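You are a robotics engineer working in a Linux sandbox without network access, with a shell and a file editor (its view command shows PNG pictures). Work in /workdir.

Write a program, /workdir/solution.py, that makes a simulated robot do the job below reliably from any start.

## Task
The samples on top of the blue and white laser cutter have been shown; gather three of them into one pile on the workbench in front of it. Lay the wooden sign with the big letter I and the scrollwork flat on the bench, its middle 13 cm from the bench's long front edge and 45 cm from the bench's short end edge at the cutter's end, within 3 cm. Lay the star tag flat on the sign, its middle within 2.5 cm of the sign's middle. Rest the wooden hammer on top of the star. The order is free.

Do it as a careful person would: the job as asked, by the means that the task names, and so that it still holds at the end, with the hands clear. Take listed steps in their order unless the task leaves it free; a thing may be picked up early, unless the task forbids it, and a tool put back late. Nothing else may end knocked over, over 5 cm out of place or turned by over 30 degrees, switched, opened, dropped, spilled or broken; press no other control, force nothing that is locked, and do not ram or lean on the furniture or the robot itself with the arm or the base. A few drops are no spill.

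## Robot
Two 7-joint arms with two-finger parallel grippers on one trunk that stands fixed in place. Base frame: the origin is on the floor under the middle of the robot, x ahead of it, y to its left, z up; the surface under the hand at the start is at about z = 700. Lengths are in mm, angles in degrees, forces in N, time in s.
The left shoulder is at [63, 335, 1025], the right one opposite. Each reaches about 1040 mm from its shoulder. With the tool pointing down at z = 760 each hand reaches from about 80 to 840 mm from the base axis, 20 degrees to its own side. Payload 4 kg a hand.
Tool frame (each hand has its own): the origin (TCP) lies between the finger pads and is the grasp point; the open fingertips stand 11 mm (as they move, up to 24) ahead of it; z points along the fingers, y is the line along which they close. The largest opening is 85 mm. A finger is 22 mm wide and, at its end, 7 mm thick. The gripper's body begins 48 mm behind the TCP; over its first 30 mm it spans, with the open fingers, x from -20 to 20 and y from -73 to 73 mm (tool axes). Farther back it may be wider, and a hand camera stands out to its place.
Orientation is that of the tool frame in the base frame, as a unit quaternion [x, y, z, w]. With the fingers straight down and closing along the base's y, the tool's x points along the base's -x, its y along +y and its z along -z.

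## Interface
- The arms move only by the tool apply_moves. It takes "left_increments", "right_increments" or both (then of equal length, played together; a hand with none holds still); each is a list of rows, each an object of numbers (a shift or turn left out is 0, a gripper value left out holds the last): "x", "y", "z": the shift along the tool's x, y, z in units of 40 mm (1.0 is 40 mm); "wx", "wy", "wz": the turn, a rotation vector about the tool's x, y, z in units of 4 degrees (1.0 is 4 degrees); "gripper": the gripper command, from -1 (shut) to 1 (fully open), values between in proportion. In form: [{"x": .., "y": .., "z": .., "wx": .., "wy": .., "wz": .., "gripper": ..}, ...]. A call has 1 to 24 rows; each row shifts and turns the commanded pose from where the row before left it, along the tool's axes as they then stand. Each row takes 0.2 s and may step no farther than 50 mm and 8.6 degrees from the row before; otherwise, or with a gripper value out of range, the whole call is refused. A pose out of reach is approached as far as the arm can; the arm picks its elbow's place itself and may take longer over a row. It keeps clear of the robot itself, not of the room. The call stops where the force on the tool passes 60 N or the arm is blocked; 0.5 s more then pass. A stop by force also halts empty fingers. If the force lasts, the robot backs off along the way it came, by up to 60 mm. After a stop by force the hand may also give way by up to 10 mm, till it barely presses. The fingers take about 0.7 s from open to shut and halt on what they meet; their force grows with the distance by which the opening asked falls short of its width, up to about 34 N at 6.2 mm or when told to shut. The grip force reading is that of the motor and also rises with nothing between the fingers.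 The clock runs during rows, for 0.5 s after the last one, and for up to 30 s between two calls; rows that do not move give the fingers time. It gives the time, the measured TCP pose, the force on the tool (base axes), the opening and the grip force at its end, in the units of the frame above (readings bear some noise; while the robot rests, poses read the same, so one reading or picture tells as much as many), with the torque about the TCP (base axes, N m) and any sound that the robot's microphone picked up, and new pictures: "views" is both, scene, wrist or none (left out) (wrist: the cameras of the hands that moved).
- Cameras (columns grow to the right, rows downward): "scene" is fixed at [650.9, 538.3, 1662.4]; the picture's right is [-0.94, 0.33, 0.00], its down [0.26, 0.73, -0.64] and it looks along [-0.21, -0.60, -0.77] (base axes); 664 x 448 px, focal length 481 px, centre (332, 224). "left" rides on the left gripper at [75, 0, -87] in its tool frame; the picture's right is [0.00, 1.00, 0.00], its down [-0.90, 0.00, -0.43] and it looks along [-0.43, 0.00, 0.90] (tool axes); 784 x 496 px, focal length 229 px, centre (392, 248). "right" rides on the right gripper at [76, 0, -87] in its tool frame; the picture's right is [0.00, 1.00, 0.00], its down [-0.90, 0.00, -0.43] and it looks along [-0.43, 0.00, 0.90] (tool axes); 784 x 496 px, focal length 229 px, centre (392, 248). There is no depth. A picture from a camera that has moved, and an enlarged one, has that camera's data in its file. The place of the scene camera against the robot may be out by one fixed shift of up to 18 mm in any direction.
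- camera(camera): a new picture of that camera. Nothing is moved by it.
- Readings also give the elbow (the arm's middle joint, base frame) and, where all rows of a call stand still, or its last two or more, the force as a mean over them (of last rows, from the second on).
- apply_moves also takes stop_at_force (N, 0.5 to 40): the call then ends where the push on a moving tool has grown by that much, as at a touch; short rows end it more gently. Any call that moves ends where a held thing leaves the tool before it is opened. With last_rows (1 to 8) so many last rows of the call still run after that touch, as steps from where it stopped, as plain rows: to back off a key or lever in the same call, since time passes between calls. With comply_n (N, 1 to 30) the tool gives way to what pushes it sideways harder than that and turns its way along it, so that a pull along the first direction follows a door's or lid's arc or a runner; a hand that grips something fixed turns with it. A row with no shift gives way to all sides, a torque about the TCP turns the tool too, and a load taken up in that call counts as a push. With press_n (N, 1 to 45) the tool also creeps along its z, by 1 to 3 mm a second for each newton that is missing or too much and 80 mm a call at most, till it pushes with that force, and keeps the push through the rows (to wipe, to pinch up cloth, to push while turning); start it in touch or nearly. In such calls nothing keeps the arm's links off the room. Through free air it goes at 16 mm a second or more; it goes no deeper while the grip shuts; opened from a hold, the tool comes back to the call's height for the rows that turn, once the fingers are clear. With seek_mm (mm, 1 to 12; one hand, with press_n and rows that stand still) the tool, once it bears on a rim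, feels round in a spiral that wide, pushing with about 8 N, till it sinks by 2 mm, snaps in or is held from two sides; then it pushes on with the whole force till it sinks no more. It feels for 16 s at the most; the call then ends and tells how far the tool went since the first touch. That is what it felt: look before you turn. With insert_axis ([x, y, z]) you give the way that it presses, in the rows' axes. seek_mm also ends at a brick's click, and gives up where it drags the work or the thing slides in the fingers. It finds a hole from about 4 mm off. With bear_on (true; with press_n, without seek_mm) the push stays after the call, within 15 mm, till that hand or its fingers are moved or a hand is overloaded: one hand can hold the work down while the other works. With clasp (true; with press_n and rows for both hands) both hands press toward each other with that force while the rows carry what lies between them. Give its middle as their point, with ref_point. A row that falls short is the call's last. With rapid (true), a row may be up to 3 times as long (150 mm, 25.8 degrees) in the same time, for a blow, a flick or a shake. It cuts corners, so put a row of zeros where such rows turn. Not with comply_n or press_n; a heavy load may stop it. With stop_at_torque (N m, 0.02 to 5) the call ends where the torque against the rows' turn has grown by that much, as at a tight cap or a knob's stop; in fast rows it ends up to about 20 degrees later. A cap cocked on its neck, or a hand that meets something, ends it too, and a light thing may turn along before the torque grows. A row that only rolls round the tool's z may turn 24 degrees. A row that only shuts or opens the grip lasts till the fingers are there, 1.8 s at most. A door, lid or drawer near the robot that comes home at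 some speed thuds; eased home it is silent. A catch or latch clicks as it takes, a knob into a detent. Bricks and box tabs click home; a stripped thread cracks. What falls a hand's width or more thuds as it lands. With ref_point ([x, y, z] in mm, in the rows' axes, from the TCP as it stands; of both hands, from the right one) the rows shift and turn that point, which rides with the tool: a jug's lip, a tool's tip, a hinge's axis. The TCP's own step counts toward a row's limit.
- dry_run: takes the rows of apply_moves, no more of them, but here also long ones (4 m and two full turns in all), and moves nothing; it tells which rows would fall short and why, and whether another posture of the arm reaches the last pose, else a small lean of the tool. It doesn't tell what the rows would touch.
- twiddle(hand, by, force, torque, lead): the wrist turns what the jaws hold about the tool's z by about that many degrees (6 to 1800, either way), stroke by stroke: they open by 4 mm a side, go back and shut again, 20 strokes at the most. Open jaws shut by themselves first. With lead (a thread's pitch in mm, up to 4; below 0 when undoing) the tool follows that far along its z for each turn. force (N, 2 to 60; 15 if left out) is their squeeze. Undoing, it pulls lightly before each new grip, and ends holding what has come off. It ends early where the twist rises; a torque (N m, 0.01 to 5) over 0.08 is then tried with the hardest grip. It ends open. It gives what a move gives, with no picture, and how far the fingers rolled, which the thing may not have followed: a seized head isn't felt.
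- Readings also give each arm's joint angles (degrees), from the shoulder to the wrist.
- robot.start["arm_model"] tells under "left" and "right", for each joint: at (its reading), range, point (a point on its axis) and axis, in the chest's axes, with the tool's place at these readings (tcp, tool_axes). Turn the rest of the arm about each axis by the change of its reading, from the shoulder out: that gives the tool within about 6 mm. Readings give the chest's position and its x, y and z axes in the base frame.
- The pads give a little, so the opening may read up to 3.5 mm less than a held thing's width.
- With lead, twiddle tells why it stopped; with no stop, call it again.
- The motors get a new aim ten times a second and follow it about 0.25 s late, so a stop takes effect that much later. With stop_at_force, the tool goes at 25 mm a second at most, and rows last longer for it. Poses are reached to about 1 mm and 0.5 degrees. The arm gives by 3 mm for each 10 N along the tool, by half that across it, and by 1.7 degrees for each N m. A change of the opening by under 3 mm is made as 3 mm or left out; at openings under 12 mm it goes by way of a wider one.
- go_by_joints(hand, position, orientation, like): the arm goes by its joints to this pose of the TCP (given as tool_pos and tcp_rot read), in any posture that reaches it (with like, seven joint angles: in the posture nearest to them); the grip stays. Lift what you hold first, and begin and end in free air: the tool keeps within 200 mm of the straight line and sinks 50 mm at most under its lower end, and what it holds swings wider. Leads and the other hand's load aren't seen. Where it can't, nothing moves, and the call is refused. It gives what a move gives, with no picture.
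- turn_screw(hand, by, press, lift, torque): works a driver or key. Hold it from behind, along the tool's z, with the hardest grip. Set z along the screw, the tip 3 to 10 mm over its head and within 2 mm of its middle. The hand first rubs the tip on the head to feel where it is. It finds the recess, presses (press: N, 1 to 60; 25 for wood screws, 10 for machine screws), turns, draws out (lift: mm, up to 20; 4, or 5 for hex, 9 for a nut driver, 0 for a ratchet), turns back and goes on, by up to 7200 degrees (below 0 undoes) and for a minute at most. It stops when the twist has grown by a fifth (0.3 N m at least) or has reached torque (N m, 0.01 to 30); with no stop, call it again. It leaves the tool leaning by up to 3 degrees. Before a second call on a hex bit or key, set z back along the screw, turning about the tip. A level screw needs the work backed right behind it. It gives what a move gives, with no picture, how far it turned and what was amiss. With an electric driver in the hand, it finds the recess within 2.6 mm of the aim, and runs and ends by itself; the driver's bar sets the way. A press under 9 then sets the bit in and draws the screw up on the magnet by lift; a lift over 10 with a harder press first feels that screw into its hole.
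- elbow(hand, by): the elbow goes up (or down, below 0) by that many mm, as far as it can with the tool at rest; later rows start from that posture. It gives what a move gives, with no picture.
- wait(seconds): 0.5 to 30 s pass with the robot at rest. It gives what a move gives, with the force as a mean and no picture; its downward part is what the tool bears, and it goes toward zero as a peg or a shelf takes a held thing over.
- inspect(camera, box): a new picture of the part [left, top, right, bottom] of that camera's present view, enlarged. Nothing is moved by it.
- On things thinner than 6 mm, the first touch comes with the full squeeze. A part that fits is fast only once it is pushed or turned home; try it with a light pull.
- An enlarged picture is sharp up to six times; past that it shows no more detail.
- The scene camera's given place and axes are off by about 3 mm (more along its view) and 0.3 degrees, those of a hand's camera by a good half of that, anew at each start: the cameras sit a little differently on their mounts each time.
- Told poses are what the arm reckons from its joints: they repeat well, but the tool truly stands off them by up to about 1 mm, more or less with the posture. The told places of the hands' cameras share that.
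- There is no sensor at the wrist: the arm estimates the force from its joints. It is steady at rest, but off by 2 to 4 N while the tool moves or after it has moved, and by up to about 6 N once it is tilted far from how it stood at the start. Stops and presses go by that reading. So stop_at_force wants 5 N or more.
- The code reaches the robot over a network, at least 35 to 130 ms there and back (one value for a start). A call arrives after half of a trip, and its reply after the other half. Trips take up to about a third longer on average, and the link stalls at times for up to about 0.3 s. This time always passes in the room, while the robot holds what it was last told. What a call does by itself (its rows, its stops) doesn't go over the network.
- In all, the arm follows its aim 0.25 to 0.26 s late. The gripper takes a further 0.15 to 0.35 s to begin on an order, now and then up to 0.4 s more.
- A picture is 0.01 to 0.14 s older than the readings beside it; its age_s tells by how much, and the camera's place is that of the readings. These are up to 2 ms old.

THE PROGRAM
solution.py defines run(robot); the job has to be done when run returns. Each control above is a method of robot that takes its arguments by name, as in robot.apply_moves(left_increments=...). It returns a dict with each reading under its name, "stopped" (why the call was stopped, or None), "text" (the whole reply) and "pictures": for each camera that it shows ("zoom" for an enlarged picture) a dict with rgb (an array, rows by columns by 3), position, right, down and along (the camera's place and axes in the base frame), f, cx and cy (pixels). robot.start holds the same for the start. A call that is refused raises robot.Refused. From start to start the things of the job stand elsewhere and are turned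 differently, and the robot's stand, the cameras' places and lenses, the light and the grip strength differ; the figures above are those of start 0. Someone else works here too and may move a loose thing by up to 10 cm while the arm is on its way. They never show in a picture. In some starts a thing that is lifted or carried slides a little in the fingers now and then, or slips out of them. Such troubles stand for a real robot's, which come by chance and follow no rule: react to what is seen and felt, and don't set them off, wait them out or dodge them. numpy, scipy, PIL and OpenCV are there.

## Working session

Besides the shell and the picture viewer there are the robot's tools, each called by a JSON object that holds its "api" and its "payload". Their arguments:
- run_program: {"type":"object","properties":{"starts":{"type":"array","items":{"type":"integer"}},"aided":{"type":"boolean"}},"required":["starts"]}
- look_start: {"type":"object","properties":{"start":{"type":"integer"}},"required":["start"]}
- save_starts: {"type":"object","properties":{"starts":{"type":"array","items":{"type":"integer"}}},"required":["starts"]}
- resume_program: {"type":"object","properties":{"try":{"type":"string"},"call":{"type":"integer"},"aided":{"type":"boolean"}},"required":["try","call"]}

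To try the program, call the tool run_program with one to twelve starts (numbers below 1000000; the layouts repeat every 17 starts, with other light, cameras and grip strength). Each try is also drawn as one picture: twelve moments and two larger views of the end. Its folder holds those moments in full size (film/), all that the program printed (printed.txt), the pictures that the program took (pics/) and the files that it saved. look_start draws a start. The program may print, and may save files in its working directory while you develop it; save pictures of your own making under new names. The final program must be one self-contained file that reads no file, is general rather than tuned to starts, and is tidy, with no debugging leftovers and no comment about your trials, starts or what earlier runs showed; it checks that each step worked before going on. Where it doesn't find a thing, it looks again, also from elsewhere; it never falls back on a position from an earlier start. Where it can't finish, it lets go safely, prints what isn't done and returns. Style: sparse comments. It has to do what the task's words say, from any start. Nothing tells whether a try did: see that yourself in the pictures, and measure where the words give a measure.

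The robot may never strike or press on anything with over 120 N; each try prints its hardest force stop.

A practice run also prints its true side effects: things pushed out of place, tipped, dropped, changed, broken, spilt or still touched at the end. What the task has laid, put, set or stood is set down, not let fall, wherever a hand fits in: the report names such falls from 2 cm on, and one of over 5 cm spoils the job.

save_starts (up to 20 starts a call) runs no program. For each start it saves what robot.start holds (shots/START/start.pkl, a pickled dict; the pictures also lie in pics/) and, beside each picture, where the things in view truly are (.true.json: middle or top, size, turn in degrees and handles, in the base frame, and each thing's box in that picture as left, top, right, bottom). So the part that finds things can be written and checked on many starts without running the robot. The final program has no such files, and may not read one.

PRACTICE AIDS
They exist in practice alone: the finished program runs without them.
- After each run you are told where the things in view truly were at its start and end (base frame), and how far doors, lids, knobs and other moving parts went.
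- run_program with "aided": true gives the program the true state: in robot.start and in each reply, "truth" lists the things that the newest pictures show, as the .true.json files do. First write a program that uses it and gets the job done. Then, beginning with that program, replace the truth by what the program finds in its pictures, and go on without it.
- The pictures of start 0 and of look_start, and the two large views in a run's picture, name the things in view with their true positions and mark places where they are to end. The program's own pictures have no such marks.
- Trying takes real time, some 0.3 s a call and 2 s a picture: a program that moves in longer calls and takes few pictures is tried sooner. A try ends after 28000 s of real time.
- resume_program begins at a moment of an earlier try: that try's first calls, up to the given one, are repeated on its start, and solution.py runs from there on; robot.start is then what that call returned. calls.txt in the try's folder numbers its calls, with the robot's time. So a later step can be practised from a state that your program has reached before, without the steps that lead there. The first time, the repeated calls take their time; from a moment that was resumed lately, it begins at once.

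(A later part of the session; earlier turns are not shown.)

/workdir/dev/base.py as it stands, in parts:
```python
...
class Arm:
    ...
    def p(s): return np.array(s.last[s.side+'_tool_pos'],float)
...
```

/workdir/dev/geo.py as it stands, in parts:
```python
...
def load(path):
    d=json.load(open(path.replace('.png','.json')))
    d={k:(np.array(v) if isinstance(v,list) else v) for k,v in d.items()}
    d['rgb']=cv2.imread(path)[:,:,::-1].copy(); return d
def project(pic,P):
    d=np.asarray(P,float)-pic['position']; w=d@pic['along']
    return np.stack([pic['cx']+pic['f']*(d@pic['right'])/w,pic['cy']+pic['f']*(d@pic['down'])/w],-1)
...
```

View /workdir/view/a.png

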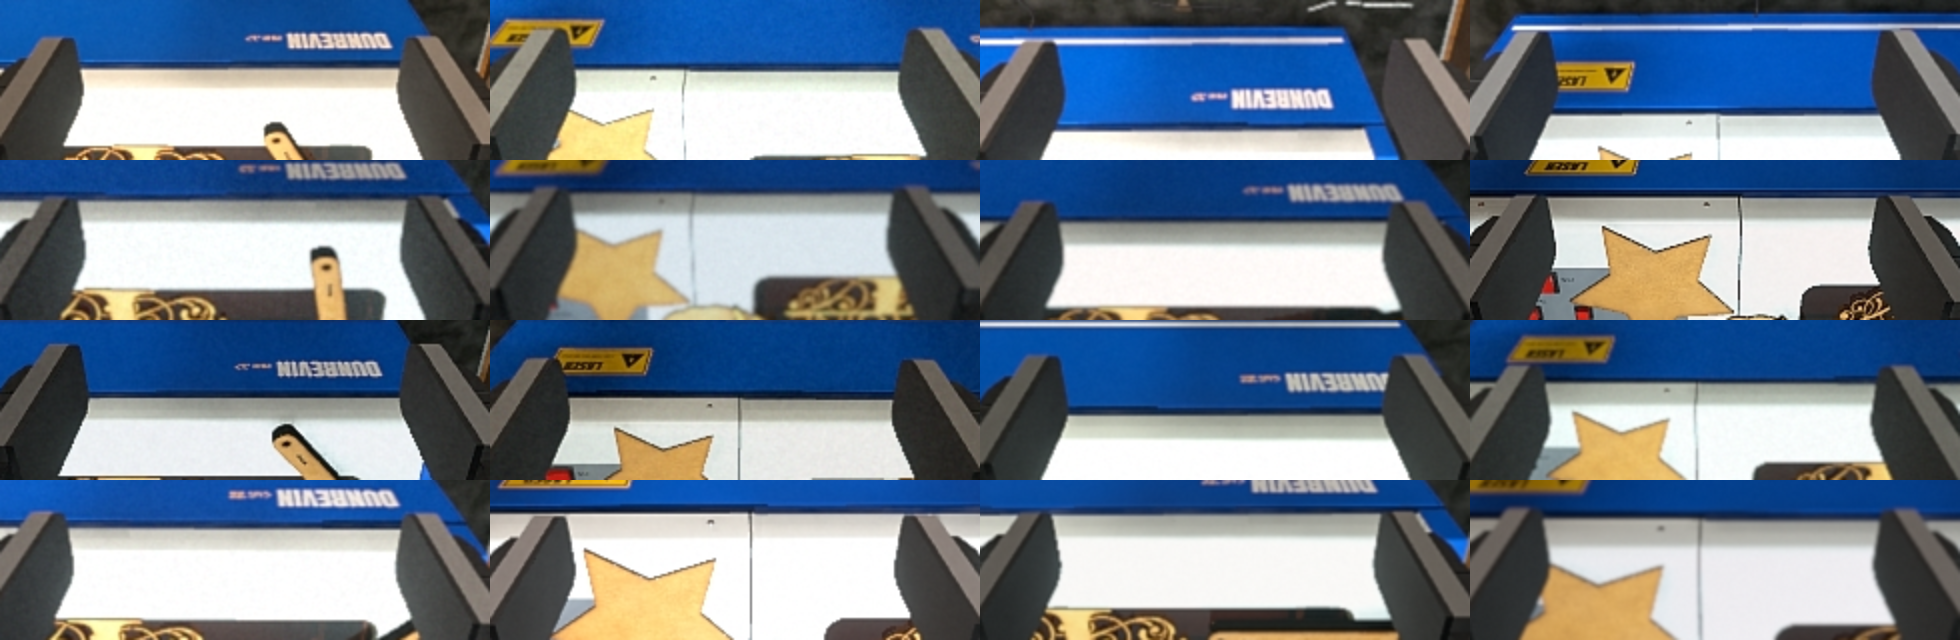

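```bash
cd /workdir; cat > dev/see.py <<'E'
"""Pile the monogram sign, the star tag and the wooden hammer on the bench before the laser cutter.

Lengths are in mm and angles in degrees, in the robot's base frame.
"""
from dataclasses import dataclass, replace

import cv2
import numpy as np
from scipy import fft
from scipy.spatial.transform import Rotation

FROM_FRONT_EDGE, FROM_END_EDGE = 130.0, 450.0
NOMINAL_BENCH_Z = 700.0
CUTTER_HEIGHT = 250.0
UP = np.array([0.0, 0.0, 1.0])


class Unfinished(Exception):
    """The job cannot be carried on."""


def heading(angle):
    return np.array([np.cos(np.radians(angle)), np.sin(np.radians(angle)), 0.0])


def azimuth(vector):
    return np.degrees(np.arctan2(vector[1], vector[0]))


def about_z(angle):
    return np.column_stack([heading(angle), heading(angle + 90), UP])


def wrap(angle, period=360):
    return (angle + period / 2) % period - period / 2


def apart(a, b):
    return float(np.hypot(a[0] - b[0], a[1] - b[1]))


def at_height(point, z):
    return np.array([point[0], point[1], z])


# ---------------------------------------------------------------- shapes

class Shape:
    """The top face of a flat thing: points on its rim with their normals, and points inside it."""

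    SCALE, HALF = 4, 125

    def __init__(self, name, thickness, polygons, strokes=(), period=360, two_faced=True):
        self.name, self.thickness, self.period = name, thickness, period
        self.faces = (1, -1) if two_faced else (1,)
        mask = np.zeros((2 * self.HALF * self.SCALE,) * 2, np.uint8)
        for polygon in polygons:
            cv2.fillPoly(mask, [self.cells(np.reshape(polygon, (-1, 2)))], 1)
        for width, *line in strokes:
            cv2.polylines(mask, [self.cells(np.reshape(line, (-1, 2)))], False, 1,
                          round(width * self.SCALE) - 1)
        contours = cv2.findContours(mask, cv2.RETR_LIST, cv2.CHAIN_APPROX_NONE)[0]
        rim = np.vstack([c[::2 * self.SCALE, 0] for c in contours if len(c) > 10 * self.SCALE])
        slope_v, slope_u = np.gradient(cv2.GaussianBlur(mask.astype(np.float32), (0, 0), 2.5))
        normals = -np.dstack([slope_u, slope_v])[rim[:, 1], rim[:, 0]]
        normals /= np.linalg.norm(normals, axis=1, keepdims=True) + 1e-9
        core = np.argwhere(cv2.distanceTransform(mask, cv2.DIST_L2, 3) > 4 * self.SCALE)[::97, ::-1]
        self.rim, self.core = (np.pad(p / self.SCALE - self.HALF, ((0, 0), (0, 1))) for p in (rim, core))
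        self.normals = np.pad(normals, ((0, 0), (0, 1)))
        self.gap = cv2.distanceTransform(1 - mask, cv2.DIST_L2, 3) / self.SCALE
        self.radius = np.linalg.norm(self.rim, axis=1).max()

    def cells(self, points):
        return np.round((points + self.HALF) * self.SCALE).astype(np.int32)

    def gap_to(self, points):
        cells = np.clip(self.cells(points[..., :2]), 0, len(self.gap) - 1)
        return self.gap[cells[..., 1], cells[..., 0]]


def make_sign():
    """Origin in the sign's middle, the first axis toward the top of the I."""
    half_stem = [(6, 10.5), (57, 10.5), (63, 11), (68, 14), (71.5, 20.5), (73.3, 32.5), (77, 32.5)]
    top = [(u, 1 + v) for u, v in half_stem] + [(u, 1 - v) for u, v in half_stem[::-1]]
    foot = [(min(-u, -30), v) for u, v in top]
    bars = [[(u - 1.7, -100.5), (u + 1.7, -100.5), (u + 1.7, 100.5), (u - 1.7, 100.5)] for u in (4.1, -29.8)]
    letters = [
        (3.2, 2, 83.5, -28, 83.5), (2.4, -28, 74, 2, 71), (3, 2, 71, -27, 59), (2.3, -27, 59, 2, 46.5),
        (3.2, 2, 46.5, -28, 44.5), (2.3, -28, 35, 2, 23.5), (3.2, 2, 23.5, -28, 12), (2, -16, 30, -16, 16.5),
        (2.8, 1, -10, -2, -3, -8, 1, -13, 2, -18, 1, -24, -3, -27, -10), (2.6, -14, -23.3, -26, -23.3),
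        (3.2, 2, -33.5, -28, -33.5), (2.2, 2, -42.8, -28, -42.8), (3.2, 2, -43, -27, -66),
        (2.2, 2, -66.3, -28, -66.3), (3.2, 2, -75.3, -28, -75.3), (2.2, -11.7, -76, -11.7, -88)]
    scrolls = [
        (1.7, 7, -31, 14, -24, 23.5, -21, 34.5, -21.5, 43.5, -27, 47.5, -35, 49.5, -44, 47.5, -55,
         41, -65, 31.5, -72, 21.5, -74, 12.5, -71),
        (2.3, 46, -33.5, 26.5, -48, 17.5, -57, 12, -69, 6, -80.5),
        (2.2, 26, -48, 25.5, -40, 21.5, -34, 15.5, -32.5, 10.5, -35, 9.5, -40),
        (2.8, 35, -62.5, 28.5, -60, 21.5, -60, 15.5, -63),
        (1.4, 13.5, -69, 23.5, -66.5, 31.5, -69, 35, -76, 32.5, -82.5, 26.5, -85.5, 21, -83.5),
        (1.4, 7, -86.5, 12.5, -83.5, 18.5, -84.5, 21, -89.5),
        (1.8, 39, 11.5, 41.5, 18.5, 42.5, 25, 39.5, 34, 32.5, 41, 22.5, 45, 13.5, 44, 6, 38),
        (2.6, 21.5, 11.5, 24.5, 23.5, 33.5, 40, 39, 53, 40.5, 64, 38.5, 73, 32.5, 79.5, 24.5, 83,
         14.5, 82, 8, 75),
        (1.5, 23.5, 24, 20.5, 30, 13.5, 33, 7.5, 30),
        (2.3, 21.5, 77.5, 13.5, 73, 11.5, 65, 15.5, 58.5), (6, 17, 58, 24, 57.5),
        (8.2, 14.3, -41.8, 14.3, -41.8), (8.4, 14.6, -91.6, 14.6, -91.6), (4.8, 24.5, -78, 24.5, -78),
        (7.6, 11.4, 24.7, 11.4, 24.7), (7.6, 27.2, 68.5, 27.2, 68.5), (6.4, 12.9, 92.6, 12.9, 92.6)]
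    mirrored = [(width, *(np.reshape(line, (-1, 2)) * (-1, 1) - (25.5, 0)).ravel())
                for width, *line in scrolls]
    return Shape("sign", 3, [top, foot, *bars], letters + scrolls + mirrored)


SIGN = make_sign()
STAR = Shape("star", 3, [[heading(36 * k)[:2] * (41.8 if k % 2 else 81.0) for k in range(10)]],
             period=72, two_faced=False)
HAMMER = Shape("hammer", 16, [
    [(66, -11.5), (-85, -11.5), (-91.5, -9), (-95, -3), (-95, 3), (-91.5, 9), (-85, 11.5), (66, 11.5)],
    [(71, 40.5), (78, 42.3), (86, 43), (93, 41.5), (93, 22), (95.7, 9), (96, 1), (93.3, -9), (87.3, -26),
     (80.7, -49.5), (74.5, -50.5), (70.5, -29), (67.5, -15), (65, -6), (65, 6), (67, 19)]])
PILE = (SIGN, STAR, HAMMER)


@dataclass
class Sighting:
    """Where a thing's top face is; its axes are left-handed if it lies upside down."""
    shape: Shape
    middle: np.ndarray
    axes: np.ndarray
    quality: float = 0.0

    @property
    def yaw(self):
        return azimuth(self.axes[:, 0])

    @property
    def base(self):
        return self.middle[2] - self.shape.thickness

    def place_of(self, local):
        return self.middle + np.asarray(local) @ self.axes.T

    def gap_to(self, points):
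        return self.shape.gap_to((points - self.middle) @ self.axes)


# ---------------------------------------------------------------- pictures

# Half of the open gripper's outline in its own camera's picture, in pixels from the centre.
GRIPPER_OUTLINE = np.array([(0, 144), (58, 144), (86, 160), (96, 137), (88, 102), (68, 72), (68, 22),
                            (108, 22), (146, 72), (156, 90), (228, 100), (400, 242), (400, 260), (0, 260)])


class View:
    """A hand camera's picture, taken with open jaws."""

    def __init__(self, picture, mount_error=(0, 0, 0)):
        self.rgb = np.asarray(picture["rgb"], np.float32)
        self.axes = np.column_stack([picture[key] for key in ("right", "down", "along")])
        self.eye = np.asarray(picture["position"], float) + self.axes @ mount_error
        self.f, self.centre = picture["f"], np.array([picture["cx"], picture["cy"]]) - 0.5
        self.clear = np.ones(self.rgb.shape[:2], np.float32)
        for side in (1, -1):
            outline = GRIPPER_OUTLINE * (side, 1) * self.f / 229 + self.centre
            cv2.fillPoly(self.clear, [outline.astype(np.int32)], 0)

    def project(self, points):
        local = (points - self.eye) @ self.axes
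        return self.centre + self.f * local[..., :2] / np.maximum(local[..., 2:], 1)

    def sample(self, image, points):
        pixels = self.project(points).astype(np.float32)
        values = cv2.remap(image, pixels.reshape(len(pixels), -1, 2), None, cv2.INTER_LINEAR)
        return values.reshape(points.shape[:-1] + image.shape[2:])

    def colours(self, points):
        return self.sample(self.rgb, points)

    def shows(self, points):
        return self.sample(self.clear, points) > 0.99


def plane_grid(low, high, z, step):
    x, y = np.meshgrid(np.arange(low[0], high[0], step), np.arange(low[1], high[1], step), indexing="ij")
    return np.dstack([x, y, np.full(x.shape, float(z))])


def edge_field(view, grid, step):
    """Edge directions on a plane, as complex numbers of twice the angle and of size up to one."""
    image = cv2.GaussianBlur(np.log(view.colours(grid) + 40), (0, 0), 0.7)
    along_x, along_y = np.gradient(image, step, axis=(0, 1))
    slope = along_x + 1j * along_y
    square, power = (slope ** 2).sum(2), (np.abs(slope) ** 2).sum(2)
    shown = cv2.erode(view.shows(grid).astype(np.uint8), np.ones((5, 5), np.uint8))
    field = square / (power + 0.06 ** 2) * shown
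    return cv2.GaussianBlur(field.real, (0, 0), 1.5 / step) + 1j * cv2.GaussianBlur(field.imag, (0, 0), 1.5 / step)


def rough_matches(view, shape, centre, z, reach, count=4):
    """The likeliest poses of a shape on the plane z, within reach of centre."""
    step = 2.0
    span = np.broadcast_to(reach, 2) + shape.radius
    grid = plane_grid(centre[:2] - span, centre[:2] + span, z, step)
    size = [fft.next_fast_len(n) for n in grid.shape[:2]]
    spectrum = fft.fft2(edge_field(view, grid, step).astype(np.complex64), size)
    border = int(shape.radius / step)
    inner = np.s_[border:grid.shape[0] - border, border:grid.shape[1] - border]
    peaks = []
    for face in shape.faces:
        for yaw in range(0, shape.period, 3):
            axes = about_z(yaw) * (1, face, 1)
            cells = np.round(shape.rim @ axes.T / step).astype(int)
            kernel = np.zeros(size, np.complex64)
            np.add.at(kernel, (cells[:, 0], cells[:, 1]), (shape.normals @ axes.T @ (1, 1j, 0)) ** 2)
            score = fft.ifft2(spectrum * fft.fft2(kernel).conj()).real[inner] / len(cells)
            best = np.unravel_index(score.argmax(), score.shape)
            peaks.append(Sighting(shape, grid[inner][best], axes, float(score[best])))
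    distinct = []
    for peak in sorted(peaks, key=lambda p: -p.quality):
        if len(distinct) < count and all(
                np.abs(peak.place_of((50, 50, 0)) - other.place_of((50, 50, 0))).max() > 12 for other in distinct):
            distinct.append(peak)
    return distinct


def fit_rim(view, rim, normals, tangents, colour, slack, ranges):
    """Move a rim onto the edges where its colour ends.

    slack is how far it may be off: three shifts, three turns about its middle and an even swelling.
    Gives these seven and the share of the rim that then lies on an edge.
    """
    pivot, slack = rim.mean(0), np.asarray(slack, float)

    def moved(x, offsets=0.0):
        points = rim + normals * (x[6] + offsets)
        return pivot + x[:3] + (points - pivot) @ Rotation.from_rotvec(x[3:6], degrees=True).as_matrix().T

    pixel = np.median((rim - view.eye) @ view.axes[:, 2]) / view.f
    across = (view.project(rim + tangents) - view.project(rim))[:, ::-1] * (1, -1)
    across *= pixel / np.linalg.norm(across, axis=1, keepdims=True)
    x = np.zeros(7)
    for reach in ranges:
        offsets = np.linspace(-reach, reach, 25)
        inside, outside = (
            np.linalg.norm(view.colours(moved(x, (offsets + side)[:, None, None])) - colour, axis=2)
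            for side in (-0.8 * pixel, 0.8 * pixel))
        rise = outside - inside - 0.2 * inside
        best = (rise * (1 - 0.3 * (offsets[:, None] / reach) ** 2)).argmax(0)
        on_edge = (rise.max(0) > 0.05 * np.linalg.norm(colour)) & (best > 0) & (best < len(offsets) - 1)
        edge = view.project(moved(x, offsets[best, None]))

        def misses(x):
            return ((view.project(moved(x)) - edge) * across).sum(1)

        for _ in range(3):
            miss = misses(x)
            jacobian = np.column_stack([(misses(x + 0.01 * d) - miss) / 0.01 for d in np.diag(slack)])
            weight = on_edge / (1 + (3 * miss / reach) ** 2) ** 2 * 60 / len(rim)
            weighted = jacobian.T * weight
            x = x - slack * np.linalg.solve(weighted @ jacobian + np.eye(7), weighted @ miss + x / slack)
    return x, float(np.mean(on_edge & (np.abs(misses(x)) < 0.35 + 0.4 * pixel)))


def refine(view, guess, covers=()):
    """Fit a rough pose to the picture, leaving out what the fingers and the covering things hide."""
    shape = guess.shape

    def in_sight(points):
        shown = view.shows(points)
        for cover in covers:
            shown &= cover.gap_to(points) > 3 + 0.6 * cover.shape.thickness
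        return shown

    rim, core = guess.place_of(shape.rim), guess.place_of(shape.core)
    shown, core = in_sight(rim), core[in_sight(core)]
    if shown.mean() < 0.25 or len(core) < 5:
        return replace(guess, quality=0.0)
    rim, normals = rim[shown], shape.normals[shown] @ guess.axes.T
    colour = np.median(view.colours(core), axis=0)
    x, quality = fit_rim(view, rim, normals, np.cross(UP, normals), colour,
                         (10, 10, 1.5, 1, 1, 5, 1), (4, 3, 2, 2, 2))
    turn = Rotation.from_rotvec(x[3:6], degrees=True).as_matrix()
    middle = rim.mean(0) + x[:3] + turn @ (guess.middle - rim.mean(0))
    wooden = colour[0] > 0.9 * colour[1] and colour[2] < 0.85 * colour[0]
    return Sighting(shape, middle, turn @ guess.axes, quality * wooden * min(1.0, 0.6 + shown.mean()))


def detect(view, shape, centre, level, reach, covers=()):
    """The best fit of a thing that lies on the given level near centre."""
    guesses = rough_matches(view, shape, np.asarray(centre), level + shape.thickness, reach)
    return max((refine(view, guess, covers) for guess in guesses), key=lambda seen: seen.quality)


def mount_error(picture, tcp, axes):
    """How far a hand camera sits off its given place, in its own axes, judged by the open fingertips."""
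    view = View(picture)
    tip = [(x, 42.6, 11.0, 0, 0, 1, 1, 0, 0) for x in np.linspace(-7, 7, 15)]
    flank = [(-11.0, 42.6, z, -1, 0, 0, 0, 0, 1) for z in np.linspace(-18, 6, 20)]
    model = np.array(tip + flank).reshape(-1, 3, 3)
    model = np.vstack([model, model * (1, -1, 1)]) @ axes.T
    pads = np.array([(x, y, z) for x in (-3, 0, 3) for y in (-42.6, 42.6) for z in (-10, -5, 0)])
    colour = np.median(view.colours(tcp + pads @ axes.T), axis=0)
    fits = [fit_rim(view, tcp + model[:, 0] + view.axes[:, 0] * shift, model[:, 1], model[:, 2], colour,
                    (5, 5, 5, 0.01, 0.01, 0.01, 0.01), (8, 6, 4, 3, 2)) + (shift,) for shift in (0, -3, 3)]
    x, quality, shift = max(fits, key=lambda fit: fit[1])
    return -(x[:3] @ view.axes + (shift, 0, 0)), quality


def surface_height(first, second, low, high, heights):
    """The height at which two views of the same flat region agree best."""
    def agreement(z):
        grid = plane_grid(low, high, z, 2.0)
        shown = first.shows(grid) & second.shows(grid)
        detail = []
        for view in (first, second):
            warmth = view.colours(grid) @ np.float32([1, 0, -1])
            detail.append((cv2.GaussianBlur(warmth, (0, 0), 1) - cv2.GaussianBlur(warmth, (0, 0), 5))[shown])
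        return np.corrcoef(*detail)[0, 1]

    coarse = max(heights, key=agreement)
    return max(np.arange(coarse - 5, coarse + 5.1), key=agreement)


def fit_line(a, b):
    """Slope, offset and share of inliers of b against a."""
    pairs = np.random.default_rng(0).integers(len(a), size=(200, 2))
    pairs = pairs[np.abs(a[pairs[:, 0]] - a[pairs[:, 1]]) > 30]
    inliers = max((np.abs(np.polyval(np.polyfit(a[pair], b[pair], 1), a) - b) < 3 for pair in pairs),
                  key=np.sum, default=np.zeros(len(a), bool))
    return (*np.polyfit(a[inliers], b[inliers], 1), inliers.mean()) if inliers.any() else (0, 0, 0)


@dataclass
class Bench:
    corner: np.ndarray
    inward: np.ndarray
    along: np.ndarray
    cutter_front: float
    cutter_sides: tuple

    def point(self, depth, length):
        return self.corner + depth * self.inward + length * self.along

    def coordinates(self, points):
        return (points - self.corner) @ self.inward, (points - self.corner) @ self.along


def measure_bench(view, z):
    """The bench's front corner at the cutter's end and the cutter's place, or None if not clearly seen."""
    step = 2.0
    grid = plane_grid(view.eye[:2] - (300, 800), view.eye[:2] + (450, 800), z, step)
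    colours, shown = cv2.GaussianBlur(view.colours(grid), (0, 0), 0.8), view.shows(grid)
    red, green, blue = np.moveaxis(colours + 5, 2, 0)
    warmth = (red - blue) / (red + blue)
    painted = shown & (warmth < -0.45) & (blue > 1.2 * green) & (blue > 50)
    painted = cv2.morphologyEx(painted.astype(np.uint8), cv2.MORPH_OPEN, np.ones((7, 7), np.uint8))
    warm = shown & (warmth > 0.3) & (red > 45)
    if painted.sum() < 2000 or warm.sum() < 2000:
        return None

    def largest(mask):
        _, labels, stats, _ = cv2.connectedComponentsWithStats(mask.astype(np.uint8), connectivity=4)
        return labels == 1 + stats[1:, cv2.CC_STAT_AREA].argmax()

    face = grid[largest(painted)]
    before = shown & (grid[..., 0] < face[:, 0].min() - 60)
    tone = np.percentile(warmth[before & warm], 60) if (before & warm).any() else 1
    wood = before & (warmth > 0.7 * tone) & (red > 45)
    wood = cv2.morphologyEx(wood.astype(np.uint8), cv2.MORPH_OPEN, np.ones((3, 3), np.uint8))
    if wood.sum() < 2000:
        return None
    wood = largest(wood)
    columns = np.flatnonzero(wood.sum(0) > 20)
    rows = np.flatnonzero(wood.sum(1) > 100)[5:]
    if len(columns) < 100 or len(rows) < 30:
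        return None
    slope, offset, share = fit_line(grid[0, columns, 1], grid[wood[:, columns].argmax(0), columns, 0] - step / 2)
    corners = []
    for side in (1, -1):
        ends = (wood.shape[1] - 1 - wood[rows, ::-1].argmax(1)) if side > 0 else wood[rows].argmax(1)
        last = grid[rows, ends] + (0, side * step / 2, 0)
        beyond = last + (0, side * 25, 0)
        end_slope, end_offset, end_share = fit_line(last[:, 0], last[:, 1])
        within = view.shows(beyond).mean() > 0.7 and np.abs(beyond[:, 1] - view.eye[1]).max() < 800
        if within and min(share, end_share) > 0.6 and abs(slope + end_slope) < 0.06:
            y = (end_offset + end_slope * offset) / (1 - slope * end_slope)
            corners.append((np.array([slope * y + offset, y, z]), side))
    if not corners:
        return None
    corner, side = min(corners, key=lambda c: apart(c[0], face.mean(0)))
    yaw = -np.degrees(np.arctan(slope))
    bench = Bench(corner, heading(yaw), heading(yaw - 90 * side), 0.0, ())
    depth, length = bench.coordinates(face)
    front = np.percentile(depth, 0.5)
    foot = length[depth < front + 25]
    return replace(bench, cutter_front=front - 10, cutter_sides=(foot.min(), foot.max()))
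E
cat > dev/t1.py <<'E'
import sys,pickle,json,time; sys.path.insert(0,'dev')
from see import *
E_=[]
for s in range(17):
    st=pickle.load(open(f'shots/{s}/start.pkl','rb')); o=''
    T={t['name']:t for t in json.load(open(f'shots/{s}/pics/000_left.true.json'))['things']}
    b=np.array(T['bench front']['top']); tc=b+[-130,1170,0]
    for h in ('left','right'):
        R=Rotation.from_quat(st[h+'_tcp_rot']).as_matrix(); p=st['pictures'][h]
        e,q=mount_error(p,np.array(st[h+'_tool_pos']),R); E_.append([*e,q])
        B=measure_bench(View(p,e),700)
        o+=' | %s %.2f '%(np.round(e,1),q)+('None' if B is None else '%s %.1f %.0f %s'%(np.round(B.corner-tc,0)[:2],azimuth(B.along),B.cutter_front,np.round(B.cutter_sides)))
    print(s,o)
E_=np.array(E_); g=E_[:,3]>0.7; print(E_[g].mean(0),E_[g].std(0),g.sum())
E
python3 dev/t1.py
```

```text
0  | [ 0.3 -0.7  0. ] 0.89 [-1. -1.] -90.0 365 [ 147. 1093.] | [-0.5  2.3  3.2] 0.96 [ 4. -3.] -90.1 362 [  78. 1048.]
1  | [-0.2 -2.3  1.8] 0.90 [-5. -6.] -89.8 372 [146. 562.] | [0.6 1.2 0.3] 0.97 [-1. -5.] -89.8 369 [490. 900.]
2  | [ 0.8 -0.8  0.7] 0.93 [ 3. -4.] -90.0 358 [ 127. 1113.] | [ 0.1  2.  -0.5] 0.93 [ 3. -6.] -90.0 358 [  65. 1049.]
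3  | [ 0.7 -2.1  2.6] 0.84 [ 4. -4.] -90.0 361 [ 128. 1098.] | [-0.1 -0.2  0.3] 0.91 [ 4. -5.] -90.1 356 [  59. 1035.]
4  | [-0.1  1.8 -0.9] 0.96 [ 1. -3.] -90.1 362 [180. 582.] | [ 1.3 -0.2  3.6] 0.96 [ 5. -0.] -90.3 363 [501. 897.]
5  | [-0.7  0.7  1.6] 0.97 [ 2. -6.] -90.2 363 [218. 596.] | [ 1.2 -3.5  2.7] 0.90 [ 3. -1.] -90.1 362 [  81. 1041.]
6  | [2.9 0.9 3.4] 0.89 [ 1. -0.] -90.1 358 [ 133. 1109.] | [-0.7 -0.6  1.7] 0.93 [-1. -5.] -89.8 355 [  46. 1046.]
7  | [1.9 1.  0.3] 0.91 [-1. -3.] -89.8 357 [ 131. 1117.] | [0.7 0.8 4.1] 0.93 [ 3. -5.] -90.1 357 [  45. 1053.]
8  | [-1.2  3.   1.1] 0.94 [ 1. -2.] -90.0 361 [ 146. 1104.] | [1.2 1.4 2.6] 0.94 [ 3. -0.] -89.9 362 [  78. 1052.]
9  | [-0.5 -1.1 -0.5] 0.93 [ 5. -4.] -90.2 372 [191. 591.] | [ 0.2 -0.6  3.9] 0.99 [ 2. -1.] -90.2 372 [489. 895.]
10  | [ 0.6 -1.3  2.4] 0.89 [ 2. -4.] -89.9 360 [ 139. 1109.] | [-0.6 -2.9  2.6] 0.89 [-1. -6.] -89.7 356 [  47. 1053.]
11  | [0.4 2.3 2. ] 1.00 [ 3. -3.] -89.8 357 [ 133. 1129.] | [-1.1  1.   2.4] 0.84 [ 4. -5.] -90.0 356 [  61. 1045.]
12  | [0.4 0.4 1.4] 0.84 [7. 3.] -90.5 359 [ 137. 1109.] | [ 1.1 -0.1  2.7] 0.76 [ 4. -7.] -90.2 351 [  18. 1054.]
13  | [1.5 0.8 2.3] 0.93 [ 2. -3.] -89.9 359 [ 138. 1110.] | [-1.5  0.2  2.8] 0.93 [ 2. -0.] -90.0 363 [  67. 1019.]
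14  | [-0.2 -1.6  3.4] 0.89 [-2. -8.] -89.7 371 [171. 568.] | [-0.9  0.5 -1.9] 0.96 [ 1. -2.] -89.9 362 [  75. 1049.]
15  | [0.6 1.2 2.5] 0.90 [ 3. -2.] -90.3 367 [ 684. 1104.] | [ 1.   1.2 -1.9] 1.00 [ 3. -3.] -90.2 366 [451. 851.]
16  | [-1.  -0.9  3.2] 0.96 [ 2. -2.] -90.1 364 [151. 563.] | [ 0.2 -1.3  2.4] 0.90 [ 2. -1.] -90.0 358 [  46. 1042.]
[0.25291603 0.06569019 1.71695584 0.91890756] [0.94324413 1.52262182 1.58320997 0.04933174] 34
```

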